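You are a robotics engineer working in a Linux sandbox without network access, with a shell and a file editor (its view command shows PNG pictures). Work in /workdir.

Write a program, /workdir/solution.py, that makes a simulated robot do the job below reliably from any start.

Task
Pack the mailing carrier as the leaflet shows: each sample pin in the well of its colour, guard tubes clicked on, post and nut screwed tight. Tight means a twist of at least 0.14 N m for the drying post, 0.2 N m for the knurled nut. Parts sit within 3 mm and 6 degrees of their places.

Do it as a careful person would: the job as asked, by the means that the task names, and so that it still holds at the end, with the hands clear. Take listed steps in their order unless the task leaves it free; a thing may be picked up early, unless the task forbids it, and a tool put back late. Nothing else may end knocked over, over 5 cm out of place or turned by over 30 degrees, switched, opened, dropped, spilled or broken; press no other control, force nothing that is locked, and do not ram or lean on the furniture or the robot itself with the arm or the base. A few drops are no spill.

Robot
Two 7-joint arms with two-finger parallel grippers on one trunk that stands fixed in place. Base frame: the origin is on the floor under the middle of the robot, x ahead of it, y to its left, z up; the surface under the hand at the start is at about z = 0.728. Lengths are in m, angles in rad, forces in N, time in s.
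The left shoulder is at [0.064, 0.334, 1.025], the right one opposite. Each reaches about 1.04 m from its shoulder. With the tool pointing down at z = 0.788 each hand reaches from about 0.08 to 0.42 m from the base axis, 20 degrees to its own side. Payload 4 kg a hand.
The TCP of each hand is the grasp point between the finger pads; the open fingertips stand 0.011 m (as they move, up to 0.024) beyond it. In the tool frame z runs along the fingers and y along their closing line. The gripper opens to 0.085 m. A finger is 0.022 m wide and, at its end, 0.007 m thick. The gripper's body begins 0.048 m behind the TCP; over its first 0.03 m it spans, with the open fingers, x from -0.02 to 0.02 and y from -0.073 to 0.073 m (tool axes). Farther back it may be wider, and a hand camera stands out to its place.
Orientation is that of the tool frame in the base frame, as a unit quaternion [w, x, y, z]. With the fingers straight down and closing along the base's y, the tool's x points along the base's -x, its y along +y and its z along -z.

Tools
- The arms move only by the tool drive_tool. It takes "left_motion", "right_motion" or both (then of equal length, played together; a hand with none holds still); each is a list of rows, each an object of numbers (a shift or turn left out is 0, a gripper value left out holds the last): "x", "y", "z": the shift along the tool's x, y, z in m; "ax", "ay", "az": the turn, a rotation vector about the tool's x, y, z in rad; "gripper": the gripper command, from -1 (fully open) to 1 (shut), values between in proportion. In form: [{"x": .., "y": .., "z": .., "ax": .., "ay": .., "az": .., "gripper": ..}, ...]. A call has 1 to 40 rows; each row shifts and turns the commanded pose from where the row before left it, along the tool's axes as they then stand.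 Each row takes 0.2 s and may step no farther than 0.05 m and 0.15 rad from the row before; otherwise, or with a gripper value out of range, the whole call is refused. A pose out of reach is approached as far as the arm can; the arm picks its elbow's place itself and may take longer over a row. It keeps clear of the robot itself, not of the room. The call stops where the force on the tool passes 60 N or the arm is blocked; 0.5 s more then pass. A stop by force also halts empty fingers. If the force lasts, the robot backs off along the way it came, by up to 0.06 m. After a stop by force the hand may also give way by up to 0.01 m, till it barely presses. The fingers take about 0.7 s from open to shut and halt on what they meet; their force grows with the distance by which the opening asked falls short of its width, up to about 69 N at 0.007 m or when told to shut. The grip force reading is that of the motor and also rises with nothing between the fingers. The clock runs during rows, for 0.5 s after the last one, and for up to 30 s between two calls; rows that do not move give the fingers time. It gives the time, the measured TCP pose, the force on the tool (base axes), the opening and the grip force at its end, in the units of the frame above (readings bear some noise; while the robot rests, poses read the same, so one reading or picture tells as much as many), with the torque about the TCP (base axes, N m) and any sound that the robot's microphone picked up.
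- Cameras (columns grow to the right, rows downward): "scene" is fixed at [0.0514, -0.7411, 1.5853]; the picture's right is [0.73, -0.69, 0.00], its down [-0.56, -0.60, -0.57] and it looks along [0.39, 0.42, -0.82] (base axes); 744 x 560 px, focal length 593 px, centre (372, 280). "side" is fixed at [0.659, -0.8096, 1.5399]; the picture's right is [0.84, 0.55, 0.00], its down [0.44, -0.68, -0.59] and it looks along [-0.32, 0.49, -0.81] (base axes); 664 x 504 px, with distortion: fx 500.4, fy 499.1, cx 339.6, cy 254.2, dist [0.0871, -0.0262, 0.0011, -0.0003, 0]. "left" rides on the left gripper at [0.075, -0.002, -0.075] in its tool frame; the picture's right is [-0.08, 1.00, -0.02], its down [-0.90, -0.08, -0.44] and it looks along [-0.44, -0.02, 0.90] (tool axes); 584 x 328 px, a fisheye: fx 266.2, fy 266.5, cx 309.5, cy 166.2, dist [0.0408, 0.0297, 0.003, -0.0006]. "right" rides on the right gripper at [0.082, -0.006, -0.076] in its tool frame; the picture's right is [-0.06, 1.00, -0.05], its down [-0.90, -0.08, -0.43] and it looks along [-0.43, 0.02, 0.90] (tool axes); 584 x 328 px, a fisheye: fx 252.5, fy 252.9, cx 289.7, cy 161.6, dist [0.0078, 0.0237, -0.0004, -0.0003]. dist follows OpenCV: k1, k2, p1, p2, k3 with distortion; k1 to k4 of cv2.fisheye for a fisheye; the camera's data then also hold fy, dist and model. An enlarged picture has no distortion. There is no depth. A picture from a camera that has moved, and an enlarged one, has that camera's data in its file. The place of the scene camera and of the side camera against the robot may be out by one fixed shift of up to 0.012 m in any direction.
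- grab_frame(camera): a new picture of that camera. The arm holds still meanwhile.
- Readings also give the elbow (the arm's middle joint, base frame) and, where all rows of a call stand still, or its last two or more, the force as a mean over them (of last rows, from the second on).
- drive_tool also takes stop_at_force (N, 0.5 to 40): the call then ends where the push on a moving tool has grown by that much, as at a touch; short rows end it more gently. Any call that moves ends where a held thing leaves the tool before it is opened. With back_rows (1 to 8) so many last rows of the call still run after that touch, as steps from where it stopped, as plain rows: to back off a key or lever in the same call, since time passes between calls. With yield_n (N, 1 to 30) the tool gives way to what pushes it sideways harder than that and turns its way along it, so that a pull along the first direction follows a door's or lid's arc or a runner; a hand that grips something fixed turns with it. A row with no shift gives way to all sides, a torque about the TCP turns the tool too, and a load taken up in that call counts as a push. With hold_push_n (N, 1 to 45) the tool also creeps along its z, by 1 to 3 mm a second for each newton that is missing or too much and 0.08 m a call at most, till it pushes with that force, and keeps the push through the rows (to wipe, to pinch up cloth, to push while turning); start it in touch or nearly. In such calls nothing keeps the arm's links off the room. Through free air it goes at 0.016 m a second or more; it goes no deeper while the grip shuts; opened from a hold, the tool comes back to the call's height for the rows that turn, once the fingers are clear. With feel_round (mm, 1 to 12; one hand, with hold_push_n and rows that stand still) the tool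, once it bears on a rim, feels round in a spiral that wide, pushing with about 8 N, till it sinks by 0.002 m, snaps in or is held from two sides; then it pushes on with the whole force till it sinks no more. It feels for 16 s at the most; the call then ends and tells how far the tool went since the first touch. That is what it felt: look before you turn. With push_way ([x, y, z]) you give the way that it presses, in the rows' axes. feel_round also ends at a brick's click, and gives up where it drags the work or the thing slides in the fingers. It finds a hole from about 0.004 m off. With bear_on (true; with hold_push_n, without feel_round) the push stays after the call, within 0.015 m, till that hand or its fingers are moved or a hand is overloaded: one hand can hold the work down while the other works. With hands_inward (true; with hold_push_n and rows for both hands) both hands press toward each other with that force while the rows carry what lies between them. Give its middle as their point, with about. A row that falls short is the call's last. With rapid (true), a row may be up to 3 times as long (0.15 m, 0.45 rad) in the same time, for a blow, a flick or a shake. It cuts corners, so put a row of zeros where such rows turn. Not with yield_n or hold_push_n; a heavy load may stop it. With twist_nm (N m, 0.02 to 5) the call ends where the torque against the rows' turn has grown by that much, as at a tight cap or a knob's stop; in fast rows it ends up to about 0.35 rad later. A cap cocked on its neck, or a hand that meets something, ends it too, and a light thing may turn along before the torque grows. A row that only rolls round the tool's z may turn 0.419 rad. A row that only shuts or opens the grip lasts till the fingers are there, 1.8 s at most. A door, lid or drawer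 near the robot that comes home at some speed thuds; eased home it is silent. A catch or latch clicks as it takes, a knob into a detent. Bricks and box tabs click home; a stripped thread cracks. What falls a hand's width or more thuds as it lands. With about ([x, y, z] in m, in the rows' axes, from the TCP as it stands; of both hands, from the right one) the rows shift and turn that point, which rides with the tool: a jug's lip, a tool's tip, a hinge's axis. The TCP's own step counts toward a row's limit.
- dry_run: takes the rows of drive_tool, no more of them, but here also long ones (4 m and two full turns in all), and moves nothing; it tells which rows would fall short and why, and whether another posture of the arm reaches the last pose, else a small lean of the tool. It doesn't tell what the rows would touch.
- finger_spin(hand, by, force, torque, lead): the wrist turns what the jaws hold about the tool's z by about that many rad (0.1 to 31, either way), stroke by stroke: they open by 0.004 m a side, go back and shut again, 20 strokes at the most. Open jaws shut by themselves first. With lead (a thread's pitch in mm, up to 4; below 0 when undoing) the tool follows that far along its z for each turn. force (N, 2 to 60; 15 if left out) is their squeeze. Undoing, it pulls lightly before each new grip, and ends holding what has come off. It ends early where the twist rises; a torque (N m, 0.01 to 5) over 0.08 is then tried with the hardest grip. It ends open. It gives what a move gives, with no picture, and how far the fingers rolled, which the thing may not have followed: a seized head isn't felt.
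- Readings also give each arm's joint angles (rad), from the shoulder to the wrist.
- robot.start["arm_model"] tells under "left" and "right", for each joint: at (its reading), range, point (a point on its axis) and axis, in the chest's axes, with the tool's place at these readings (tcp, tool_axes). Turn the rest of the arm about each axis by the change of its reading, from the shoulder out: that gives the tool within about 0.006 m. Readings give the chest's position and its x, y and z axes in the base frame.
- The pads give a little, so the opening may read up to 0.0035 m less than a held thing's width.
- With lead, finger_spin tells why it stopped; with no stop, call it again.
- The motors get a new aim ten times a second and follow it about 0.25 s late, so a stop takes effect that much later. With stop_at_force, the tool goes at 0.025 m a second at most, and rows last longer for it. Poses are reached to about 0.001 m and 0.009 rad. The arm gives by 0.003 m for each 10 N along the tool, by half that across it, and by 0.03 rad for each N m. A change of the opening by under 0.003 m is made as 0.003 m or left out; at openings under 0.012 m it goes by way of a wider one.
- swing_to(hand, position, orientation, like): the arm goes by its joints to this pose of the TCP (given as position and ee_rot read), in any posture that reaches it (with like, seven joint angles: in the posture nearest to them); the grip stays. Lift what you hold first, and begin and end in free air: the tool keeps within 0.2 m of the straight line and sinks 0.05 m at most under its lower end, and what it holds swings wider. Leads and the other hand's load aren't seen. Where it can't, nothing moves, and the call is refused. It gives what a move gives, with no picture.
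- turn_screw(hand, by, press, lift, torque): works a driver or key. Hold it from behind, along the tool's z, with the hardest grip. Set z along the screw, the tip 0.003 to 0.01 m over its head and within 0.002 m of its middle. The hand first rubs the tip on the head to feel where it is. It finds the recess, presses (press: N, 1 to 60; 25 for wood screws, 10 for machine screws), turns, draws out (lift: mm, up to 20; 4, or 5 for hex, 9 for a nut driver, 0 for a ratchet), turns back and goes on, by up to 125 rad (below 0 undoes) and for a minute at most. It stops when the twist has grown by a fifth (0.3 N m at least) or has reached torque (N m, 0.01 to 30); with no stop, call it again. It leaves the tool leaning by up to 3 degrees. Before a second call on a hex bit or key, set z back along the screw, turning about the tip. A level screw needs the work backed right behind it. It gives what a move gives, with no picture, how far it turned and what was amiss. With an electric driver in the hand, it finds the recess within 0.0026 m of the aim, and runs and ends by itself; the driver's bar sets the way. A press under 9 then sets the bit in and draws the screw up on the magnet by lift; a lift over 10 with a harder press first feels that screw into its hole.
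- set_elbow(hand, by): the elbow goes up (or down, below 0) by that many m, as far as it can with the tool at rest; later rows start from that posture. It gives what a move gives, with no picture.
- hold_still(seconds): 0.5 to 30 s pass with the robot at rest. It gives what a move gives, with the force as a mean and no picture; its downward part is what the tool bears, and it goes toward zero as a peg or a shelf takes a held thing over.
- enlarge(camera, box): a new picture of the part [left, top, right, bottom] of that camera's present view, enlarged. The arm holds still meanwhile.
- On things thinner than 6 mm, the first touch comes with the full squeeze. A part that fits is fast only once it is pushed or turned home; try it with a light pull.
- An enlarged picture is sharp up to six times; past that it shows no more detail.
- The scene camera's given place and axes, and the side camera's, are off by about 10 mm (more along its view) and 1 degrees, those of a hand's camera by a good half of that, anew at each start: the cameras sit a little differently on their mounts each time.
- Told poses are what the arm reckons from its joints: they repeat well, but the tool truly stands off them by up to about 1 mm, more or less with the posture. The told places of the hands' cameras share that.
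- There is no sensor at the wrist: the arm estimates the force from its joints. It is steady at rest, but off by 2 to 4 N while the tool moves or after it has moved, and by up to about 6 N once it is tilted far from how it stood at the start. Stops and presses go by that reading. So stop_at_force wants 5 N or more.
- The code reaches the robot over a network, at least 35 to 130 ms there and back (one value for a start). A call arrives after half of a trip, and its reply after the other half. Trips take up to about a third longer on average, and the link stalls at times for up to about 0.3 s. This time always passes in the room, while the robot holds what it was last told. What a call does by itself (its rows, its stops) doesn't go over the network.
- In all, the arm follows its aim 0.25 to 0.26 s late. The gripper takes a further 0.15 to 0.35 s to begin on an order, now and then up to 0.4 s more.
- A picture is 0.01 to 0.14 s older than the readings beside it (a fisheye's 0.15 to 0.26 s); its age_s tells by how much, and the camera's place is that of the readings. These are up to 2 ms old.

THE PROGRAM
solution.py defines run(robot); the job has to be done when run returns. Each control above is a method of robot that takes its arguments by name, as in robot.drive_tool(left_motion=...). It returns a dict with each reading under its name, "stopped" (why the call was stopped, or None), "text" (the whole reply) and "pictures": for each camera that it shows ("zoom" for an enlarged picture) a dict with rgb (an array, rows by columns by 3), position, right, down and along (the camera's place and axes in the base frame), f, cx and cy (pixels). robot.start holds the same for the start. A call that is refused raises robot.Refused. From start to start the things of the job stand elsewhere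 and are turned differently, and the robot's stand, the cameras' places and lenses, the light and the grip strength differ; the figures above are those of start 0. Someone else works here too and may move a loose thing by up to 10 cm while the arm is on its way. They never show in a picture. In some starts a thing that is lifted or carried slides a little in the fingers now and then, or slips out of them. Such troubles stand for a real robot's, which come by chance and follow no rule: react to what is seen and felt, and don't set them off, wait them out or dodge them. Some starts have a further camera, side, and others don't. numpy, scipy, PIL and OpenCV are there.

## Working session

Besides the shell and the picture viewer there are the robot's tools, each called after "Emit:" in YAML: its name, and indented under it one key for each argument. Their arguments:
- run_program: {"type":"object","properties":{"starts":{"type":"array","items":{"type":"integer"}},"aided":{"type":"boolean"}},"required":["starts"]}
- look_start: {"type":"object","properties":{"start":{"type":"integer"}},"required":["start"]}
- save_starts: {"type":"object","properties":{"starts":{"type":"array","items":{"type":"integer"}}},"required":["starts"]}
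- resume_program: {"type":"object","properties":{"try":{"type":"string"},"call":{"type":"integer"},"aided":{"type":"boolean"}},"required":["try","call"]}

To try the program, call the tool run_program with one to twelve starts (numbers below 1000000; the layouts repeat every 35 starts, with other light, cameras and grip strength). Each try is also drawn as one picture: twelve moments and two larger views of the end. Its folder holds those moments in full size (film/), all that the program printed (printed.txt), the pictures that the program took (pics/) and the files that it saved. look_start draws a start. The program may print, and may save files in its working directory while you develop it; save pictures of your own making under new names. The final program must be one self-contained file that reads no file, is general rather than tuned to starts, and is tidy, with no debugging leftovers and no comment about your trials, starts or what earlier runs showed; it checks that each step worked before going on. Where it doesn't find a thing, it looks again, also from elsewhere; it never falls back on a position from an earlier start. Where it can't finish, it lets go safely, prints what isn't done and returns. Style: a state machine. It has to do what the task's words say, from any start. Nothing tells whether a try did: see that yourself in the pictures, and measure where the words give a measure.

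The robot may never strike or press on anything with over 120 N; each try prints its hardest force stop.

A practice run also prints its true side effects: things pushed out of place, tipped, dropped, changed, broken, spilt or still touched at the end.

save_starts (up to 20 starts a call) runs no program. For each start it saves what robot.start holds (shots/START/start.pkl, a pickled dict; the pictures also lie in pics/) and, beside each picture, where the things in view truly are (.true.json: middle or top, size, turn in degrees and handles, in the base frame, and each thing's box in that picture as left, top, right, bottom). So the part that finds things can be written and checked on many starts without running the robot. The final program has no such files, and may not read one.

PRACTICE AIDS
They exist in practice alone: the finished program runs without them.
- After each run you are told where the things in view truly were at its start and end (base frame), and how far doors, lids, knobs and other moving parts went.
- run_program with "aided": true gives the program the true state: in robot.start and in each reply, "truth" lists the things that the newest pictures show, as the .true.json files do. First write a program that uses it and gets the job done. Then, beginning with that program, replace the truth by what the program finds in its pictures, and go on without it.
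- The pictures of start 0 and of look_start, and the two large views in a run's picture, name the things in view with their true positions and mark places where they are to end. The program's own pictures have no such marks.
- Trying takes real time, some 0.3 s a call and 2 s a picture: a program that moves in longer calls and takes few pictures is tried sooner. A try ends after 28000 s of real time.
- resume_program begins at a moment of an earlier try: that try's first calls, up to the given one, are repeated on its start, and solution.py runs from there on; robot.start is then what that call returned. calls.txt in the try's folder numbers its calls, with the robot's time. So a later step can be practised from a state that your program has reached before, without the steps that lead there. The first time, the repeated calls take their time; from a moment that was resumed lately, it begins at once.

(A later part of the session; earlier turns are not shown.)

```bash
cd /workdir && cat src/80_plan.py
```

```text
# ---------------------------------------------------------------------------------------------
# The steps of the job, and how to take hold of a part for one
# ---------------------------------------------------------------------------------------------

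@dataclass(frozen=True)
class Handling:
    """How a kind of part is handled. Lengths are in mm, angles in degrees."""
    width: float         # between the jaws
    lowest_pad: float    # how far over its foot the fingertips stay
    pinch_lying: float   # how far from its foot it is taken when it lies
    squeeze: float       # by how much the opening asked falls short of the width
    tilt_cost: float     # how much it matters, for each radian, that the fingers lean
    tilt_at_seat: float  # how far the fingers may lean when it is fitted
    entry: float         # the height over its seat at which it first meets the carrier
    entered: float       # the height over its seat down to which it slides without force


HANDLING = {
    "pin": Handling(22.5, 11.5, 15, 4, 2, 21, 10, 1.5),
    "tube": Handling(22.4, 13, 20, 5, 2, 21, 7, 2.5),
    "post": Handling(24.3, 56, 55, 5, 8, 21, 13, 7),
    "cover": Handling(35.6, 79, 85, 7, 2, 41, 60, 2.5),
    "washer": Handling(26, 1.5, 4, 4, 8, 21, 22, 6),
    "nut": Handling(28, 6, 11, 5, 8, 21, 13.7, 10),
}
UNDER_COVER = ("pin", "tube", "post")
THREAD_PITCH = 1.25 * MM
# The hue of each kind, if it has one, and its least and greatest saturation.
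COLOURS = {"pin": (None, 0.17, 1), "tube": (None, 0, 1), "post": (None, 0, 1), "cover": (None, 0, 1),
           "washer": (10, 0.35, 1), "nut": (45, 0.3, 1)}
LEAST_TWIST = {"post": 0.14, "nut": 0.2}
TWIST_DOUBT = 0.22  # by how many N m a single reading of the twist may be off
STALL_TWIST = 0.6  # the twist at which a stroke is cut short, to spare the thread
DRAG_TWIST = 0.01  # the least twist, for each newton of push, that turns the carrier on the table
STANDING_UP_TILT = 70
DETOUR = 10.0  # the cost of setting a part down on its way
MAKESHIFT = 25.0  # the cost of a shallow or skew grip, for a part that lies hemmed in


@dataclass(eq=False)
class Step:
    """A part of that kind goes onto the carrier, with its foot at seat."""
    kind: str
    seat: np.ndarray
    well: int | None = None

    @property
    def sort(self):
        return self.kind, self.well


def leaflet_steps(scale):
    wells = WELL_CIRCLE * heading(around(6))
    seats = ([("pin", well + UP * WELL_FLOOR, number) for number, well in enumerate(wells)]
             + [("tube", well + UP * 40.7, None) for well in wells]
             + [(kind, UP * height, None) for kind, height in
                (("post", WELL_FLOOR), ("cover", 14.7), ("washer", 107.7), ("nut", 116.35))])
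    return [Step(kind, seat * scale * MM, well) for kind, seat, well in seats]


@dataclass
class Grip:
    """A way to take a part: the tool's pose, the part's width, how far the tips reach round it, the opening."""
    tool: Pose
    width: float
    bite: float
    opening: float = 0.0
    arm: Arm | None = None
    cost: float = 0.0

    @classmethod
    def round(cls, point, R, bite, width, ground=0.0):
        """The grip with the fingertips that far beyond point, or as far as the ground lets them."""
        corner = 11 * MM * abs(R[2, 0]) + (width / 2 + 9 * MM) * abs(R[2, 1])
        bite = min((ground + 1.2 * MM + corner - point[2]) / R[2, 2], bite)
        return cls(Pose(point + R[:, 2] * (bite - fingertip(width)), R), width, bite)

    def resembles(self, other):
        return length(self.tool.p - other.tool.p) < 0.012 and abs(self.tool.R[:, 1] @ other.tool.R[:, 1]) > 0.9

    def tilt_on(self, part):
        """By how many degrees the fingers lean from the part's axis."""
        return angle_between(self.tool.axis, -part.pose.axis) / DEG


@dataclass
class Plan:
    """Take part with grip and bring the tool to goal: at the seat of step or, with none, on the table."""
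    part: Part
    grip: Grip
    goal: Pose
    footing: np.ndarray
    step: Step | None = None
    cost: float = 0.0


def cheapest(choices):
    return min((choice for choice in choices if choice and choice.cost < np.inf),
               key=lambda choice: choice.cost, default=None)


class Planner:
    """Chooses arm, grip and goal. A part may have to be laid more handily, or stood up, on its way."""

    def __init__(self, cell, scale):
        self.cell, self.mm = cell, scale * MM
        self.free_places, self.tried = [], []

    def note_place(self, footing):
        """Where a part stood on the bare table, another can be set down later."""
        if abs(footing[2] - self.cell.table) < 3 * MM and not near_any(footing, self.free_places, 0.02):
            self.free_places.append(footing)

    def standing_grip(self, part, azimuth, tilt):
        """The grip on a part that stands on either end, with the pads as low as they may be."""
        rule, up = HANDLING[part.kind], part.pose.axis * np.sign(part.pose.axis[2])
        lowest = rule.lowest_pad * self.mm - part.shape.height / 2 if part.pose.upright else -7 * MM
        point = part.middle + up * (lowest + MM * (4 * np.cos(tilt) + 11 * abs(np.sin(tilt))))
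        return Grip.round(point, turn_onto(UP, up) @ tool_turn(azimuth, tilt), 4 * MM, rule.width * self.mm)

    def standing_grips(self, part):
        """The ways to take a standing part, as lists of those that hold it alike."""
        for tilt in np.radians([0, 10, -10, 20, -20, 30, 40, 50] if part.pose.upright else [-25, -31, -37]):
            yield [self.standing_grip(part, azimuth, tilt) for azimuth in around(24)]

    def square_grips(self, part):
        """The ways to take a lying part squarely by its sides or, a tube, by its ends."""
        rule, axis, ground = HANDLING[part.kind], part.pose.axis, part.footing[2]
        pinch, width = part.pose.outward(UP * rule.pinch_lying * self.mm), rule.width * self.mm
        ways = [(0, tilt, 0, pinch, width) for tilt in (0, 15, -22, -29, 30, -35, 45, 55)]
        ways += [(0, tilt, roll, pinch, width) for tilt in (0, 20, 32, -30) for roll in (-17, 17, -24, 24)]
        if part.kind == "tube":
            ways += [(90, tilt, 0, part.middle, part.shape.height) for tilt in (0, -15, 15, 30, 45, 55)]
        for (*angles, point, span), half_turn in itertools.product(ways, (0, np.pi)):
            aside, tilt, roll = np.radians(angles)
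            R = turn(axis * roll) @ tool_turn(azimuth_of(axis) + aside + half_turn, tilt)
            yield [Grip.round(point, R, 6 * MM, span, ground)]

    def makeshift_grips(self, part):
        """The ways to take a lying part askew or with the very fingertips."""
        axis, skin, ground = part.pose.axis, part.skin, part.footing[2]
        pinch = part.pose.outward(UP * HANDLING[part.kind].pinch_lying * self.mm)
        ways = [(0, 0, bite, pinch + axis * along * MM) for bite in (4, 0.5, -1.5) for along in (0, -5, 5)]
        ways += [(tilt, 0, 5, part.middle) for tilt in (15, 28, 40, 52)]
        ways += [(0, roll, 5, part.middle) for roll in (-16, 16, -24, 24, -32, 32)]
        for (tilt, roll, bite, point), aside in itertools.product(ways, around(24)):
            R = turn(axis * roll * DEG) @ tool_turn(azimuth_of(axis) + aside, tilt * DEG)
            x, y, _ = Pose(point, R).inward(skin).T
            low, high = np.percentile(y[np.abs(x) < 13 * MM], [0, 100])
            grip = Grip.round(point + R[:, 1] * (low + high) / 2, R, bite * MM, high - low, ground)
            if grip.bite > -1.6 * MM:
                yield [replace(grip, cost=MAKESHIFT + 5 + 3 * abs(np.sin(2 * aside)) - grip.bite / MM)]

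    def pose_cost(self, arm, tool, opening, obstacles, lift):
        """How awkward and how tight it is to bring the tool down by lift to that pose."""
        strain = arm.chain.strain(tool, tool.shifted(UP * lift))
        if strain == np.inf:
            return strain
        boxes = arm.boxes(opening)
        gaps, heights = self.cell.gaps(tool, boxes, obstacles)
        for height in np.arange(0.025, lift + 0.02, 0.03) if gaps.min() > 0 else ():
            gaps = np.minimum(gaps, self.cell.gaps(tool.shifted(UP * height), boxes, obstacles)[0])
        fingers, rest = gaps[:4].min() / MM, min(gaps[4:].min(), heights[4:].min()) / MM
        if fingers < 0.4 or rest < 3:
            return np.inf
        return strain + 3 / fingers + 8 / rest + 0.03 * abs(arm.chain.posture(tool)[6])

    def usable_grips(self, part, arms, most_tilt=180, makeshift=False):
        """The best grip of each arm for each way to hold the part that leans no more from its axis."""
        obstacles = self.cell.obstacles(part)
        ways = (self.makeshift_grips if makeshift else self.square_grips) if part.pose.lying else self.standing_grips
        for grips, arm in itertools.product(ways(part), arms):
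            if grips[0].tilt_on(part) < most_tilt:
                effort = (grips[0].cost + HANDLING[part.kind].tilt_cost * angle_between(grips[0].tool.axis, -UP)
                          + 18 * grips[0].tool.R[2, 1] ** 2 + length(arm.tool.p - self.cell.carrier.middle))
                for slack, extra in ((12 * MM, 0.0), (6 * MM, 1.5)):
                    best = cheapest(replace(grip, arm=arm, opening=grip.width + slack, cost=effort + extra
                                            + 4 * sum(map(grip.resembles, self.tried))
                                            + self.pose_cost(arm, grip.tool, grip.width + slack, obstacles, HOVER))
                                    for grip in grips)
                    if best:
                        yield best
                        break

    def deliver(self, part, grip, targets, step=None):
        """The best plan to bring the part in that grip to one of the targets: (pose, cost) pairs."""
        obstacles, held = self.cell.obstacles(part), part.pose.inverse() @ grip.tool
        lift = self.clear_height(step) if step else HOVER

        def plan_for(pose, cost):
            goal = pose @ held
            if pose.lying:
                lean = np.arctan2(np.cross(UP, goal.axis) @ pose.axis, -goal.axis[2])
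                goal = goal.turned(turn(pose.axis * lean), pose.p)
            return Plan(part, grip, goal, part.shape.footing(pose), step,
                        grip.cost + cost + self.pose_cost(grip.arm, goal, grip.opening, obstacles, lift))

        return cheapest(itertools.starmap(plan_for, targets))

    def transfer(self, part, grips, targets, step=None):
        best = None
        for grip in sorted(grips, key=lambda grip: grip.cost):
            if targets and (best is None or grip.cost + min(cost for _, cost in targets) + 0.6 < best.cost):
                best = cheapest([best, self.deliver(part, grip, targets, step)])
        return best

    def clear_height(self, step):
        """How high over its seat a part is clear of all that is on the carrier."""
        return self.cell.carrier.shape.height - step.seat[2] + 0.012

    def rest_places(self, part):
        """The best few of the places where the part can be set down."""
        if part.kind == "cover":
            return self.wide_places(part)
        others = cKDTree(flat(self.cell.obstacles(part)))
        rooms = [others.query(flat(place))[0] - part.shape.radius for place in self.free_places]
        ranked = sorted(zip(rooms, self.free_places), key=lambda pair: length(
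            pair[1] - self.cell.carrier.pose.p + [0.12, 0, 0]) - 4 * min(pair[0], 0.04))
        return [place for room, place in ranked if room > 0.008][:5]

    def wide_places(self, part):
        """Places for a wide part, the safest first: on the bare table amid the work, or across a mat or rack."""
        cell, radius, rated, places = self.cell, part.shape.radius, [], []
        work = np.array([*self.free_places, *(other.middle for other in (cell.carrier, *cell.parts))])
        low = np.nonzero(cell.clutter[:, 2] < cell.table + 0.025)
        edges, others = cell.clutter[low], cKDTree(flat(np.delete(cell.obstacles(part), low, axis=0)))
        for x, y in itertools.product(*map(np.arange, work.min(axis=0), work.max(axis=0), (0.008, 0.008))):
            spot = np.array([x, y, cell.table])
            room, away = others.query(flat(spot))[0] - radius, length(flat(edges - spot)) - radius
            bearing = edges[np.abs(away) < 4 * MM]
            if (away < 6 * MM).sum() < 5:
                rated.append((min(room, depth_within(work, spot, 0) - 0.025), spot))
            elif len(bearing):
                spot[2] = np.percentile(bearing[:, 2], 70)
                bearing = bearing[np.abs(bearing[:, 2] - spot[2]) < 2.5 * MM]
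                rated.append((min(room, depth_within(bearing, spot, 2) - 0.015), spot))
        for margin, spot in sorted(rated, key=lambda pair: -pair[0]):
            if margin > 8 * MM and not near_any(spot, places, 0.04):
                places.append(spot)
        return places

    @staticmethod
    def upright_at(part, foot, cost):
        upright = turn_onto(part.pose.axis, UP) @ part.pose.R
        return [(Pose(foot, turn(UP * yaw) @ upright), cost) for yaw in around(18)]

    def seat_targets(self, part, step):
        return self.upright_at(part, self.cell.carrier.pose.outward(step.seat), 0.0)

    def standing_targets(self, part):
        """Upright poses on free places from which one arm can take the part straight to the carrier."""
        def serves(arm, *points):
            return arm.chain.strain(*(Pose(p + UP * 0.14, tool_turn(azimuth_of(p - arm.chain.shoulder), 0.0))
                                      for p in points)) < np.inf

        return [target for rank, place in enumerate(self.rest_places(part))
                if any(serves(arm, place, self.cell.carrier.pose.p) for arm in self.cell.arms)
                and not (part.pose.upright and length(place - part.pose.p) < 0.03)
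                for target in self.upright_at(part, place, DETOUR + 0.25 * rank)]

    def lying_targets(self, part):
        """Lying poses on free places from which the part can be stood up."""
        start, standing, targets, known = part.pose, self.standing_targets(part), [], {}

        def stand_up_cost(grip):
            hold = grip.arm, *np.round(part.pose.axis @ grip.tool.R, 2)
            if hold not in known:
                plan = self.deliver(part, grip, standing)
                known[hold] = plan.cost - grip.cost if plan else np.inf
            return grip.cost + known[hold]

        for place, axis in itertools.product(self.rest_places(part), heading(around(10))):
            part.pose = part.shape.resting(turn_onto(UP, axis), place)
            costs = map(stand_up_cost, self.usable_grips(part, self.cell.arms, STANDING_UP_TILT))
            targets.append((part.pose, DETOUR + min(costs, default=np.inf)))
        part.pose = start
        return [target for target in targets if target[1] < np.inf]

    def put_away(self, part, grips, places):
        """How to set the part down the way up that it is, on one of the places; the earlier, the better."""
        return self.transfer(part, grips, [(part.shape.resting(turn(UP * yaw) @ part.pose.R, place), DETOUR + rank)
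                                           for rank, place in enumerate(places) for yaw in around(12)])

    def make_room(self, part):
        """How to move a neighbour out of the way, if the part cannot be taken properly because of it."""
        cell = self.cell

        def effort(other, place):
            start, other.pose = other.pose, other.shape.resting(other.pose.R, place)
            grip, other.pose = cheapest(self.usable_grips(part, cell.arms)), start
            return grip.cost if grip else np.inf

        for other in sorted(cell.parts, key=lambda other: length(other.middle - part.middle))[1:4]:
            least = effort(other, np.zeros(3))
            if other.support and least < effort(other, other.footing) == np.inf:
                places = [place for place in self.rest_places(other) if effort(other, place) < least + 2]
                plan = self.put_away(other, self.usable_grips(other, cell.arms), places)
                if plan:
                    return plan
        return None

    def plan(self, part, step, arms, held=None):
        """How to bring the part nearer to its step's seat, with one of the arms or in the grip held."""
        def grips(most_tilt):
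            if held:
                return [held] if held.tilt_on(part) < most_tilt + 4 else []
            return list(self.usable_grips(part, arms, most_tilt))

        direct = self.transfer(part, grips(HANDLING[part.kind].tilt_at_seat), self.seat_targets(part, step), step)
        upright = direct or self.transfer(part, grips(STANDING_UP_TILT), self.standing_targets(part))
        if upright or (part.pose.upright and not held):
            return upright
        any_grips = grips(180) or list(self.usable_grips(part, arms, makeshift=True))
        return self.transfer(part, any_grips, self.lying_targets(part)) if any_grips else None
```

```bash
cd /workdir && sed -n 1,420p src/90_machine.py
```

```text
# ---------------------------------------------------------------------------------------------
# The state machine
# ---------------------------------------------------------------------------------------------

class Packer:
    """Each state is a method that does its piece, checks it and returns the next state.

    find_base > calibrate > find_leaflet, and then for each of the leaflet's steps:
    choose (> find_carrier, search, inspect) > approach > take > carry > align > insert > fasten > check.
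    From fasten, a tube goes by click (> press_cap), the post and the nut by screw > tighten.
    A part that has to be turned over or got out of the way goes from carry to set_down.
    Any Setback leads to recover, and too many in a row to give_up. The end is finish.
    """

    PATIENCE = 14

    def __init__(self, robot):
        self.cell = Cell(robot)
        self.steps = leaflet_steps(1.0)
        self.survey = self.planner = self.plan = self.way_back = self.agenda = self.uncovered = None
        self.inspected, self.undone = [], []
        self.attempts = self.not_found = 0

    def run(self):
        state = self.find_base
        while state:
            try:
                state = state() if self.attempts < self.PATIENCE else self.give_up()
            except (Setback, np.linalg.LinAlgError) as setback:
                print(f"{state.__name__}: {setback}")
                self.attempts += 1
                state = self.recover
        print("not done: " + ", ".join(step.kind for step in self.undone) if self.undone
              else "the carrier is packed")

    @property
    def arm(self):
        return self.plan.grip.arm

    # Getting to know the table

    def find_base(self):
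        cell = self.cell
        between = flat(np.mean([arm.chain.shoulder for arm in cell.arms], axis=0)) + [0.52, 0, cell.table]
        for offset in ((0, 0, 0), (0, -0.24, 0), (0, 0.24, 0), (-0.2, 0.12, 0), (-0.2, -0.12, 0), (0.12, 0, 0)):
            arm = cell.look_down(between + offset, 0.45)
            picture = arm and arm.look(between + offset, 0.23)
            pose = picture and spot_carrier(picture, SHAPES["base"], between + offset, 0.18,
                                            np.arange(-0.05, 0.06, 0.01))
            if pose:
                cell.carrier = Part("base", SHAPES["base"], pose)
                cell.clutter = cell.unknown_ground()
                return self.calibrate
        raise Setback("the carrier base was not found")

    def calibrate(self):
        cell = self.cell
        shape, guess, middle = cell.carrier.shape, cell.carrier.pose, cell.carrier.middle
        sightings, hues = {arm: [] for arm in cell.arms}, {arm: [] for arm in cell.arms}
        for arm in sorted(cell.arms, key=lambda arm: length(arm.tool.p - middle)):
            poses = cell.viewpoints(arm, middle, (-25, -5, 15, 35), (0.23, 0.3, 0.4), (-0.3, 0.3))
            for pose in telling_views(arm, middle, poses, 7):
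                cell.travel(arm, pose)
                picture = arm.look(middle, 0.085)
                found = picture and spot_carrier(picture, shape, guess.p, 0.04, np.arange(-0.03, 0.035, 0.01))
                if found:
                    sixths = np.round(azimuth_of((found.R.T @ guess.R)[:, 0]) / (60 * DEG))
                    found = found.rolled(sixths * 60 * DEG)
                    sightings[arm].append((camera_pose(picture.data), picture.camera.inverse() @ found))
                    hues[arm].append(well_hues(picture, shape, found))
            if len(sightings[arm]) < 4:
                raise Setback("the base could not be measured from enough sides")
        corrections, pose, scale = solve_mounts(list(sightings.values()), guess)
        for arm, correction in zip(cell.arms, corrections):
            arm.correction = correction
        shapes = {kind: shape.scaled(scale) for kind, shape in SHAPES.items()}
        cell.carrier, cell.table = Part("base", shapes["base"], pose), pose.p[2]
        self.steps, self.uncovered = leaflet_steps(scale), shapes["base"]
        self.planner = Planner(cell, scale)
        self.survey = Survey(cell, shapes, {arm: middle_hue(seen) for arm, seen in hues.items()}, self.steps)
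        return self.find_leaflet

    def find_leaflet(self):
        behind = self.cell.carrier.pose.p + [0.1, 0, 0]
        arm = self.cell.look_down(behind, 0.55)
        if arm:
            self.survey.map_from(arm, behind, 0.33)
        return self.choose

    def find_carrier(self):
        """Finds the carrier again when it has been moved; the colours of its wells tell its turn."""
        carrier = self.cell.carrier
        arm = self.cell.look_down(carrier.pose.p, 0.36 + 0.02 * self.attempts, self.arm)
        picture = arm and arm.look(carrier.middle, 0.17)
        pose = picture and spot_carrier(picture, self.uncovered, carrier.pose.p, 0.13, levels=[0.0],
                                        sixths=6, least_support=0.42)
        if not pose:
            raise Setback("the carrier was not found again")
        level = Pose(flat(pose.p) + UP * self.cell.table, turn(UP * azimuth_of(pose.R[:, 0])))
        carrier.support, carrier.pose = 1.0, min(map(level.rolled, around(6)), key=lambda pose: np.nansum(
            hue_gap(well_hues(picture, self.survey.shapes["base"], pose), self.survey.hues[arm])))
        return self.choose

    def search(self):
        if self.agenda is None:
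            self.agenda = self.survey.agenda()
        if self.agenda:
            self.agenda.pop(0)()
        else:
            self.not_found = self.survey.missing()
            self.attempts += 3
        return self.choose

    def inspect(self):
        """Looks again at the ground where the hand is about to go."""
        places = [self.plan.part.middle] if self.plan.step else [self.plan.goal.p, self.plan.part.middle]
        for place in places:
            if not near_any(place, self.inspected, 0.03):
                self.survey.inspect(place, self.arm)
                self.inspected.append(place)
                return self.choose
        return self.approach

    # Fetching a part

    def due(self, part):
        """The step that the part can serve now; of several, the one farthest from the robot."""
        def vacant(step):
            seated = replace(part, pose=Pose(self.seat(step), np.eye(3)))
            return not any(other.support and other is not part and other.overlaps(seated) for other in self.cell.parts)

        steps = [step for step in self.steps if step.kind == self.steps[0].kind and step.sort == part.sort]
        return max(filter(vacant, steps), key=lambda step: self.seat(step)[0], default=None)

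    def seat(self, step):
        return self.cell.carrier.pose.outward(step.seat)

    def precedence(self, part):
        return (self.survey.doubts(part), not self.cell.aboard(part), not part.pose.upright,
                not near_any(part.middle, self.inspected, 0.03), length(part.middle - self.cell.carrier.middle))

    def choose(self):
        if not self.steps:
            return self.finish
        if not self.cell.carrier.support:
            return self.find_carrier
        if self.survey.missing() > self.not_found:
            return self.search
        cell, plans = self.cell, []
        self.agenda, self.not_found = None, self.survey.missing()
        parts = [part for part in cell.parts if part.support and self.due(part)]
        for part in sorted(parts, key=self.precedence):
            plans.append(self.planner.plan(part, self.due(part), cell.arms))
            if plans[-1] and (cell.aboard(part) or plans[-1].cost < (0.5 if part.pose.upright else 1.6) * DETOUR):
                break
        plan = cheapest(plans)
        if not plan or plan.grip.cost > MAKESHIFT:
            plan = next(filter(None, map(self.planner.make_room, parts)), plan)
        if not plan:
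            self.survey.fallen.add(self.steps[0].kind)
            self.survey.refuted += parts
            self.not_found = 0
            for part in parts:
                self.survey.inspect(part.middle, None)
            raise Setback(f"there is no {self.steps[0].kind} that can be taken")
        self.plan = plan
        return self.inspect

    def approach(self):
        """Hovers over the part and plans anew from a close look. A part that is not due is merely in the way."""
        arm, kind, grip, was_due = self.arm, self.plan.part.kind, self.plan.grip, self.due(self.plan.part)
        self.cell.travel(arm, self.cell.vantage(arm, self.plan.part, grip.tool.shifted(UP * HOVER)), grip.opening)
        part = self.survey.confirm(arm, self.plan.part)
        if not part or (was_due and not self.due(part)):
            raise Setback(f"the {kind} is not where it was")
        plan = (self.planner.plan(part, self.due(part), [arm]) if was_due else
                self.planner.put_away(part, self.planner.usable_grips(part, [arm]), [self.plan.footing]))
        if not plan:
            raise Setback(f"the {kind} cannot be taken as planned")
        self.plan = plan
        return self.take

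    def take(self):
        """Takes the part after a last look; if it is hidden from there, by the look before."""
        arm, part, grip = self.arm, self.plan.part, self.plan.grip
        self.cell.travel(arm, grip.tool.shifted(UP * HOVER), grip.opening)
        arm.move(grip.tool.shifted(UP * 0.03), step=0.015)
        picture = arm.look(part.middle, part.shape.reach + 0.008)
        fit = fit_resting(picture, part.shape, part.pose, screens=self.cell.screens(part))
        if fit.shown < 0.3:
            fit = Fit(part.pose, 1.0, fit.shown)
        shift = fit.pose.outward(part.shape.middle) - part.middle
        self.planner.tried.append(grip)
        if fit.support < 0.5 or length(shift) > 4 * MM:
            raise Setback(f"the {part.kind} has shifted")
        part.pose, goal = fit.pose, grip.tool.shifted(shift)
        arm.move(goal.shifted(UP * 0.025), goal, step=0.005, stop_at_force=7)
        if length(arm.tool.p - goal.p) > 3 * MM:
            raise Setback("the fingers met something")
        arm.sounds, self.way_back = "", Plan(part, grip, goal, part.footing)
        self.close_fingers()
        self.planner.note_place(part.footing)
        return self.fasten if self.on_seat() else self.carry

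    def close_fingers(self):
        arm, part = self.arm, self.plan.part
        arm.load, arm.in_hand = part, arm.tool.inverse() @ part.pose
        arm.grip(self.plan.grip.width - HANDLING[part.kind].squeeze * MM)
        if arm.squeeze < 4 or (arm.squeeze < 15 and part.kind != "washer"):
            arm.grip(arm.opening - (HANDLING[part.kind].squeeze + 2) * MM)
        if not self.holding():
            raise Setback(f"the {part.kind} is not between the fingers")

    def holding(self):
        return self.arm.squeeze > 3 and abs(self.arm.opening - self.plan.grip.width) < 0.4 * self.plan.grip.width

    def measure_load(self):
        """Sees how the part sits in the fingers; it may have slid or swung between them, and rubber squashes."""
        arm, part = self.arm, self.arm.load
        part.pose = arm.tool @ arm.in_hand
        picture = arm.look(part.middle, part.shape.reach + 0.008)
        if not picture or not self.holding():
            raise Setback(f"the {part.kind} has left the fingers")
        squashes = [0.0] + [1.01 - arm.opening / self.plan.grip.width] * (part.kind == "washer")
        fit = max((fit_held(picture, part.shape, arm.in_hand, squash) for squash in squashes),
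                  key=lambda fit: fit.support)
        if fit.support < 0.45:
            part.support = 0.0
            raise Setback(f"the {part.kind} does not show in the fingers")
        arm.in_hand, part.pose = picture.tool.inverse() @ fit.pose, fit.pose

    def measure_carrier(self):
        """Measures the base and what stands on it. They show through the cover, too."""
        arm, carrier, shape = self.arm, self.cell.carrier, self.uncovered
        picture = arm.look(carrier.pose.outward(shape.middle), shape.reach)
        screens = [arm.load] if arm.load and arm.load.kind != "cover" else []
        fits = []
        for shift in (0.0, *4 * MM * heading(around(6))):
            guesses = (carrier.pose.shifted(shift).rolled(-angle * DEG) for angle in sorted(range(-28, 29, 4), key=abs))
            fits.append(best_fit(picture, shape, guesses, [5 * MM, 5 * MM, 2 * MM, 1e-5, 1e-5, 0.1],
                                 carrier.support - 0.06, screens=screens))
            if fits[-1].support > min(0.7 * carrier.support, 0.5):
                break
        fit = max(fits, key=lambda fit: fit.support)
        if fit.support < (0.4 if self.plan.part.kind in UNDER_COVER else 0.25):
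            carrier.support = 0.0
            raise Setback("the carrier is not where it was")
        carrier.pose, carrier.support = fit.pose, fit.support

    def carry(self):
        """Brings the part toward its seat; if it or the carrier has been lost from sight, to a free place."""
        arm, part = self.arm, self.plan.part
        arm.rise(0.04, step=0.012)
        step = part.support and self.cell.carrier.support and self.due(part)
        if step:
            self.measure_load()
        part.pose, held = arm.tool @ arm.in_hand, replace(self.plan.grip, tool=arm.tool)
        planned = [] if self.plan.step else [self.plan.footing]
        self.plan = ((step and self.planner.plan(part, step, [arm], held))
                     or self.planner.put_away(part, [held], planned + self.planner.rest_places(part)) or self.way_back)
        step = self.plan.step
        self.cell.travel(arm, self.plan.goal.shifted(UP * (self.planner.clear_height(step) if step else 0.03)))
        return self.align if step else self.set_down

    def tool_for(self, foot):
        """The tool pose at which the held part stands upright on foot."""
        held = self.arm.tool @ self.arm.in_hand
        return self.arm.tool.turned(turn_onto(held.axis, UP), held.p).shifted(foot - held.p)

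    def let_go(self, then=()):
        arm = self.arm
        arm.ease_off()
        if arm.load:
            arm.load.pose, arm.load = arm.tool @ arm.in_hand, None
        arm.drive([arm.grip_row(self.plan.grip.opening), *then])

    def set_down(self):
        arm, part, footing = self.arm, self.plan.part, self.plan.footing
        if part.support:
            self.measure_load()
        part.pose = arm.tool @ arm.in_hand
        goal = self.tool_for(footing) if part.pose.upright else arm.tool.shifted(UP * (footing - part.footing))
        if arm.move(goal.shifted(UP * 0.012), step=0.005, stop_at_force=8):
            arm.move(goal.shifted(-UP * 0.5 * MM), step=0.002, stop_at_force=6)
        self.let_go()
        arm.rise(0.05, step=0.012)
        self.attempts += 1
        return self.choose

    # Fitting a part

    def align(self):
        arm, entry = self.arm, HANDLING[self.plan.part.kind].entry * self.planner.mm
        for height in (entry + 0.008, entry + 0.002):
            self.measure_load()
            self.measure_carrier()
            goal = self.tool_for(self.seat(self.plan.step))
            arm.move(goal.shifted(UP * max((arm.aim.p - goal.p)[2], height)), goal.shifted(UP * height), step=0.008)
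        return self.insert

    def height(self):
        """How far the part is over its seat."""
        return (self.plan.part.pose.p - self.seat(self.plan.step))[2]

    def on_seat(self):
        """Whether the part is as far onto its seat as it goes without being pressed or turned."""
        part, step = self.plan.part, self.plan.step
        return (step and near_any(part.pose.p, [self.seat(step)], 8 * MM) and part.pose.upright
                and self.height() < HANDLING[part.kind].entered * self.planner.mm)

    def insert(self):
        """Lowers the part onto its seat. Where it catches on a rim, it is wiggled or felt in."""
        arm, part = self.arm, self.plan.part
        for coax in (self.wiggle, self.wiggle, arm.feel_in):
            part.pose, goal = arm.tool @ arm.in_hand, self.tool_for(self.seat(self.plan.step))
            arm.move(goal.shifted(UP * self.height()), goal.shifted(-UP * 1.5 * MM),
                     step=0.004 if part.kind == "cover" else 0.002, stop_at_force=8)
            part.pose = arm.tool @ arm.in_hand
            if not self.on_seat():
                coax()
                arm.ease_off()
            self.measure_load()
            self.measure_carrier()
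            if self.on_seat():
                return self.fasten
        raise Setback(f"the {part.kind} does not go onto its seat")

    def wiggle(self):
        self.arm.press(8, self.arm.rows_round(self.plan.part.pose.p, (-0.11, 0.11, 0), 0.06))

    def fasten(self):
        return {"tube": self.click, "post": self.screw, "nut": self.screw}.get(self.plan.part.kind, self.check)

    def press_home(self):
        """Presses harder and harder, until the snap is heard or the fingers slide. Tells if it was heard."""
        arm, level = self.arm, self.arm.tool.p[2]
        for push in (14, 22, 30, 38, 45):
            if "snap" in arm.sounds or arm.tool.p[2] < level - 5 * MM:
                break
            if push == 22:
                arm.grip(0.0)
            arm.press(push)
        return "snap" in arm.sounds

    def click(self):
        return self.check if self.press_home() else self.press_cap

    def press_cap(self):
        """Presses on the tube's cap with the tips of the shut fingers."""
        arm = self.arm
        cap = self.seat(self.plan.step) + UP * self.plan.part.shape.height
        self.let_go()
        arm.rise(0.04, step=0.012)
        arm.grip(0.0)
        lowest = arm.tool.outward(np.array([-11 * MM * np.clip(6 * arm.tool.R[2, 0], -1, 1), 0, fingertip(0.0)]))
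        goal = arm.tool.shifted(cap - lowest)
        arm.move(goal.shifted(UP * 0.008), goal.shifted(-UP * 2 * MM), step=0.002, stop_at_force=7)
        self.press_home()
        arm.ease_off()
        arm.rise(0.01)
        return self.check

    def free_turn(self, way, tool=None):
        """How far the hand can go round the seat that way, 1 being the way that tightens."""
        arm, seat, obstacles = self.arm, self.seat(self.plan.step), self.cell.obstacles(self.plan.part)
        boxes = arm.boxes(self.plan.grip.opening)[4:]
        limit = max(1.8 - way * arm.chain.signs[6] * arm.joints[6], 0.0)
        for angle in np.arange(0, limit, 0.1):
            pose = (tool or arm.aim).swung(way * (angle + 0.1), seat)
            if arm.chain.posture(pose) is None or self.cell.gaps(pose, boxes, obstacles)[0].min() < 3 * MM:
                return angle
        return limit

    def stroke(self, angle, turn_step=0.14):
        return self.arm.rows_round(self.seat(self.plan.step), np.linspace(0, angle, 20)[1:], turn_step)

    def measure_fitted(self, heights):
        """Measures the part where it is on the carrier, starting from those heights over its seat."""
        part = self.plan.part
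        self.measure_carrier()
        guesses = [Pose(self.seat(self.plan.step) + UP * height, np.eye(3)) for height in heights]
        picture = self.arm.look(guesses[0].outward(part.shape.middle), part.shape.reach + 0.008)
        fit = best_fit(picture, part.shape, guesses, [0.5 * MM, 0.5 * MM, 4 * MM, 0.03, 0.03, 0.01], 0.75,
                       screens=[self.cell.carrier])
        if fit.support < 0.45:
            raise Setback(f"the {part.kind} does not show on its seat")
        part.pose = fit.pose

    def wind_back(self):
        self.let_go(then=self.stroke(-self.free_turn(-1)))

    def take_again(self):
        """Lets go of the part on its thread, winds back and takes it anew; if it is far off, with a leaning hand."""
        arm, height = self.arm, self.height()
        self.wind_back()
        self.measure_fitted(height + np.array([0, -2, 2]) * MM)
        plumb = replace(self.plan.part, pose=Pose(self.seat(self.plan.step) + UP * self.height(), np.eye(3)))
        tools = [self.planner.standing_grip(plumb, azimuth_of(arm.tool.R[:, 0]), tilt * DEG).tool
                 for tilt in (0, 7, 14, 21)]
        arm.move(max((tool for tool in tools if arm.chain.posture(tool.shifted(UP * 8 * MM)) is not None),
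                     key=lambda tool: self.free_turn(1, tool) - 3 * tool.R[2, 0], default=tools[-1]), step=0.004)
        self.close_fingers()

    def screw(self):
        """Runs the part down its thread, stroke by stroke, until it is about to bear."""
        arm, carrier, in_vain, lowest = self.arm, self.cell.carrier, 0.0, np.inf
        start, slippery = carrier.pose.R[:, 0], False
        while self.height() > (1.6 if slippery else 1) * MM:
            angle = min(self.free_turn(1), (self.height() - 0.7 * MM) / THREAD_PITCH * 2 * np.pi)
            if slippery:
                arm.press(12, self.stroke(angle))
            else:
                arm.drive(arm.rows_through([arm.aim.shifted(-UP * 1.2 * MM)], 0.01) + self.stroke(angle))
            self.take_again()
            slippery |= angle_between(start, carrier.pose.R[:, 0]) > 1.5 * DEG
            in_vain += max(angle, 0.5)
            if self.height() < lowest - 0.4 * MM:
                in_vain, lowest = 0.0, self.height()
            if in_vain > 4 * np.pi:
                raise Setback(f"the {self.plan.part.kind} does not run down its thread")
```

```bash
cd /workdir && sed -n 420,520p src/90_machine.py && cat src/60_cell.py
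```

```text
                raise Setback(f"the {self.plan.part.kind} does not run down its thread")
        return self.tighten

    def idle_twist(self):
        """What the twist reads, on average, while the open hand goes round the way that tightens."""
        arm, readings = self.arm, []
        self.wind_back()
        for angle in [self.free_turn(1) / 16] * 12:
            arm.drive(self.stroke(angle, 0.06) + [{}] * 2)
            readings.append(arm.moment[2])
        self.take_again()
        return np.mean(readings)

    def tighten(self):
        """Twists on in small steps, with the carrier pressed to the table so that it does not turn along."""
        arm, carrier, least = self.arm, self.cell.carrier, LEAST_TWIST[self.plan.part.kind]
        idle, push, twists, slips = self.idle_twist(), 14, [], 0
        while len(twists) < 45 and slips < 4:
            slid = (self.seat(self.plan.step) - (arm.tool @ arm.in_hand).p)[2] > 3.5 * MM
            if slid:
                slips, push = slips + 1, max(push - 5, 8)
            if slid or self.free_turn(1) < 0.25:
                self.take_again()
            if not arm.pressing:
                arm.grip(0.0)
            before, angle = carrier.pose.R[:, 0], 0.12 if twists and twists[0] > 1.5 * least else 0.25
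            arm.press(push, self.stroke(angle, 0.035), twist_nm=STALL_TWIST)
            twists.insert(0, 0.7 * STALL_TWIST if "torque grew" in arm.reply["text"] else arm.moment[2] - idle)
            self.measure_carrier()
            counts, dragged = np.arange(len(twists)) + 1, angle_between(before, carrier.pose.R[:, 0])
            felt = (np.cumsum(twists) / counts - TWIST_DOUBT / np.sqrt(counts)).max()
            if max(felt, DRAG_TWIST * push * (dragged > 5 * DEG)) > 1.2 * least:
                return self.check
            if dragged > 3 * DEG:
                push = min(push + 9, 41)
        if np.convolve(twists, [1 / 3] * 3).max() < least:
            raise Setback(f"the {self.plan.part.kind} does not get tight")
        return self.check

    def check(self):
        step, part, carrier = self.plan.step, self.plan.part, self.cell.carrier
        self.let_go()
        self.arm.rise(0.05, step=0.012)
        self.measure_fitted([0, 3 * MM])
        if length(part.pose.p - self.seat(step)) > 2.8 * MM or angle_between(part.pose.axis, UP) > 4 * DEG:
            raise Setback(f"the {part.kind} is not home on its seat")
        carrier.shape = carrier.shape.joined(part.shape, step.seat)
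        if part.kind in UNDER_COVER:
            self.uncovered = carrier.shape
        self.cell.parts.remove(part)
        self.steps.remove(step)
        self.attempts, self.inspected, self.planner.tried, self.cell.caution = 0, [], [], {}
        return self.choose

    # Setbacks and the end

    def recover(self):
        """Finds out whether the part is still held, and gets the hand into free air."""
        self.inspected = []
        if self.plan is None:
            return self.choose if self.survey or not self.steps else self.find_base
        arm, part = self.arm, self.plan.part
        arm.ease_off()
        if arm.load:
            part.pose = arm.tool @ arm.in_hand
        if arm.load and self.on_seat():
            self.let_go()
        elif arm.load and not self.holding():
            self.let_go()
            part.pose, part.support = part.shape.resting(part.pose.R, flat(part.middle) + UP * self.cell.table), 0.0
        if arm.tool.p[2] < self.cell.table + 0.19:
            arm.rise(0.04, step=0.012)
        return self.carry if arm.load else self.choose

    def give_up(self):
        """Drops the steps that are left, so that a held part is put away; failing that, lowers it where it is."""
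        self.attempts = self.PATIENCE - 4
        if self.steps:
            self.undone, self.steps[:] = list(self.steps), []
            return self.recover
        if self.plan and self.arm.load:
            self.arm.move(self.arm.aim.shifted(-UP * 0.3), step=0.005, stop_at_force=7)
            self.let_go()
            self.arm.rise(0.1, step=0.012)
        return None

    def finish(self):
        for arm in self.cell.arms:
            self.cell.park(arm)


def run(robot):
    Packer(robot).run()
# ---------------------------------------------------------------------------------------------
# The work cell: what stands where, and how the arms get about in it
# ---------------------------------------------------------------------------------------------

@dataclass(eq=False)
class Part:
    """A part. well is, for a pin, the number of the well of its colour.

    support tells how well it showed when last looked for; with none, it is merely kept clear of.
    """
    kind: str
    shape: Shape
    pose: Pose
    well: int | None = None
    support: float = 1.0

    @property
    def sort(self):
        return self.kind, self.well

    @property
    def middle(self):
        return self.pose.outward(self.shape.middle)

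    @property
    def footing(self):
        return self.shape.footing(self.pose)

    @property
    def skin(self):
        return self.pose.outward(self.shape.skin)

    def hides(self, points, eye):
        return self.shape.hides(self.pose.inward(points), self.pose.inward(eye))

    def envelops(self, points, margin):
        return self.shape.envelops(self.pose.inward(points), margin)

    def overlaps(self, other):
        return any(a.envelops(np.vstack([b.skin, b.middle]), -2 * MM).any() for a, b in ((self, other), (other, self)))

    def bears(self, other):
        """Whether the other part touches this one from above without lying inside it."""
        core = self.pose.inward(0.8 * other.skin + 0.2 * other.middle)
        return (core[:, 2].min() > 0 and self.shape.contains(core).mean() < 0.2
                and cKDTree(self.skin).query(other.skin)[0].min() < 7 * MM)


class Cell:
    """The robot's two arms and its knowledge of the table."""

    def __init__(self, robot):
        self.arms = [Arm(robot, "right"), Arm(robot, "left")]
        self.table = ROUGH_TABLE_HEIGHT
        self.carrier = None
        self.parts = []
        self.clutter = self.unknown_ground()
        self.caution = {}

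    def unknown_ground(self):
        """Stand-in obstacles until the table is mapped: low things anywhere, the leaflet behind."""
        points = np.array([(x, y, self.table + 0.125) for x in np.arange(0.2, 1.2, 0.015)
                           for y in np.arange(-0.7, 0.7, 0.015)])
        if self.carrier is None:
            return points + UP * 0.08
        away = flat(points - self.carrier.pose.p)
        rise = np.clip((length(away) - 0.09) / np.tan(20 * DEG), 0.125, LEAFLET_HEIGHT) - 0.125
        points[:, 2] += rise * (np.abs(azimuth_of(away)) < 95 * DEG)
        return points[length(away) > 0.09]

    def aboard(self, part):
        return near_any(part.middle, [self.carrier.pose.p], self.carrier.shape.radius)

    def obstacles(self, without=None):
        return np.vstack([self.clutter] + [part.skin for part in (self.carrier, *self.parts)
                                           if part and part is not without])

    def screens(self, part):
        """The things that may stand between a camera and the part."""
        return [self.carrier] + [other for other in self.parts if other is not part and other.support]

    def share_in_view(self, part, eye):
        points = part.skin[::7]
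        return 1 - np.any([screen.hides(points, eye) for screen in self.screens(part)], axis=0).mean()

    def gaps(self, tool, boxes, obstacles):
        """For each box of a hand at that pose, the distance to the obstacles and to the table."""
        upward = tool.R[2]
        lowest = tool.p[2] + np.minimum(boxes[:, 0] * upward, boxes[:, 1] * upward).sum(axis=1)
        points = tool.inward(obstacles[obstacles[:, 2] > lowest.min() - 0.03])
        near = ((points > boxes[:, 0].min(axis=0) - 0.03) & (points < boxes[:, 1].max(axis=0) + 0.03))
        return np.minimum(box_gaps(points[near.all(axis=1)], boxes), 0.03), lowest - self.table

    def route(self, arm, goal, joints, boxes, obstacles):
        """The lowest clear way to goal. A long one follows the joints, so that the wrist never winds up."""
        count = 2 + int(max(np.abs(joints - arm.joints).max() / 0.08, length(goal.p - arm.aim.p) / 0.012))
        shares = np.linspace(0, 1, count)
        if goal.close_to(arm.aim):
            poses = [arm.aim.toward(goal, share) for share in shares]
        else:
            model = list(map(arm.chain.forward, arm.chain.joint_path(arm.joints, joints, count)))
            first, last = model[0].inverse() @ arm.aim, model[-1].inverse() @ goal
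            poses = [pose @ first.toward(last, share) for pose, share in zip(model, shares)]
        ends = arm.aim.p[2], goal.p[2]
        heights = np.full(count, min(ends)) if arm.load else np.linspace(*ends, count)

        def blocked(pose):
            from_end = min(length(flat(pose.p - end.p)) + 0.1 * length(turn_vector(end.R.T @ pose.R))
                           + max(end.p[2] - pose.p[2], 0.0) for end in (arm.aim, goal))
            margin = min(0.02, 0.4 * from_end)
            return margin > 0.5 * MM and np.min(self.gaps(pose, boxes, obstacles)) < margin

        for i, pose in enumerate(poses):
            while blocked(Pose(flat(pose.p) + UP * heights[i], pose.R)):
                heights[i] += 0.01
        heights[[0, -1]] = np.maximum(heights[[0, -1]], ends)
        heights = np.minimum(np.maximum.accumulate(heights), np.maximum.accumulate(heights[::-1])[::-1])
        heights = np.max([heights, np.r_[heights[1:], 0], np.r_[0, heights[:-1]]], axis=0)
        return [Pose(flat(pose.p) + UP * z, pose.R) for pose, z in zip(poses, heights)] + [goal]

    def travel(self, arm, goal, opening=None):
        """Takes the hand to goal through free air, with the other arm out of the way."""
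        for other in self.arms:
            if other is not arm:
                self.park(other)
        self.go(arm, goal, opening)

    def go(self, arm, goal, opening=None):
        joints = arm.chain.posture(goal)
        if joints is None:
            raise Setback("a pose is out of the arm's reach")
        boxes = arm.boxes(max(arm.opening, opening or 0.0))
        if arm.load:
            skin = arm.in_hand.outward(arm.load.shape.skin)
            boxes = np.vstack([boxes, [[skin.min(axis=0), skin.max(axis=0)]]])
        for afresh in (arm.tangled and not goal.close_to(arm.aim), True):
            if afresh:
                self.untangle(arm)
            route = self.route(arm, goal, joints, boxes, self.obstacles(arm.load))
            rows = arm.rows_through(route, 0.03 if arm.load else 0.04)
            if opening is not None:
                rows[0].update(arm.grip_row(opening))
            if arm.drive(rows, **self.caution):
                arm.lift_elbow()
                return
            if arm.reply["stopped"]:
                if "force" in arm.reply["stopped"]:
                    self.caution = {"stop_at_force": 15}
                raise Setback(arm.reply["stopped"])
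        arm.chain.failed_postures.append(joints)
        raise Setback("the arm did not get to its goal")

    def untangle(self, arm):
        """Lifts the hand clear of everything and swings the arm back into a plain posture, if there is a way."""
        arm.rise(max(self.table + LEAFLET_HEIGHT + 0.03 - arm.aim.p[2], 0.0))
        azimuth = np.clip(azimuth_of(arm.tool.p - arm.chain.shoulder), -40 * DEG, 40 * DEG)
        for reach in (0.42, 0.33, 0.5):
            if arm.swing(arm.drawn_back(azimuth, reach)):
                break

    def park(self, arm):
        """Draws an arm back in front of its own shoulder, out of the other's way."""
        rest = arm.drawn_back(np.sign(arm.chain.shoulder[1]) * 25 * DEG, 0.28)
        if length(arm.tool.p - rest.p) > 0.02:
            self.go(arm, rest)

    def viewpoints(self, arm, point, tilts, distances, asides=(0.0,)):
        """Reachable, clear tool poses from which the arm's camera looks at point."""
        obstacles, boxes = self.obstacles(), arm.boxes()
        for view in itertools.product(wrapped(around(12)), np.multiply(tilts, DEG), distances, asides):
            pose = arm.viewpoint(point, *view)
            if arm.chain.strain(pose) < 1.5 and np.min(self.gaps(pose, boxes, obstacles)) > 0.015:
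                yield pose

    def vantage(self, arm, part, wish):
        """The tool pose wished for or, if the part is hidden from there, the nearest one from which it shows."""
        def shows(pose):
            return self.share_in_view(part, pose.outward(arm.mount.p)) > (0.7 if pose is wish else 0.95)

        poses = () if shows(wish) else self.viewpoints(arm, part.middle, (0, 20, 40), (0.2, 0.26))
        return min(filter(shows, poses), default=wish,
                   key=lambda pose: length(turn_vector(wish.R.T @ pose.R)) + 10 * length(pose.p - part.middle))

    def look_down(self, point, distance, favourite=None):
        """Brings whichever camera does it best over point. Returns that arm, or None if none can."""
        def cost(choice):
            arm, pose = choice
            return (4 * angle_between(pose.outward(arm.mount.p) - point, UP) + arm.chain.strain(pose)
                    + 0.1 * np.abs(arm.chain.posture(pose) - arm.joints).max()
                    + 0.6 * length(pose.p - arm.tool.p) - 2 * (arm is favourite))

        choices = [(arm, pose) for arm in self.arms
                   for pose in self.viewpoints(arm, point, (-15, 0, 15, 30, 45), [distance])]
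        if not choices:
            return None
        arm, pose = min(choices, key=cost)
        self.travel(arm, pose, WIDE_OPEN)
        return arm
```

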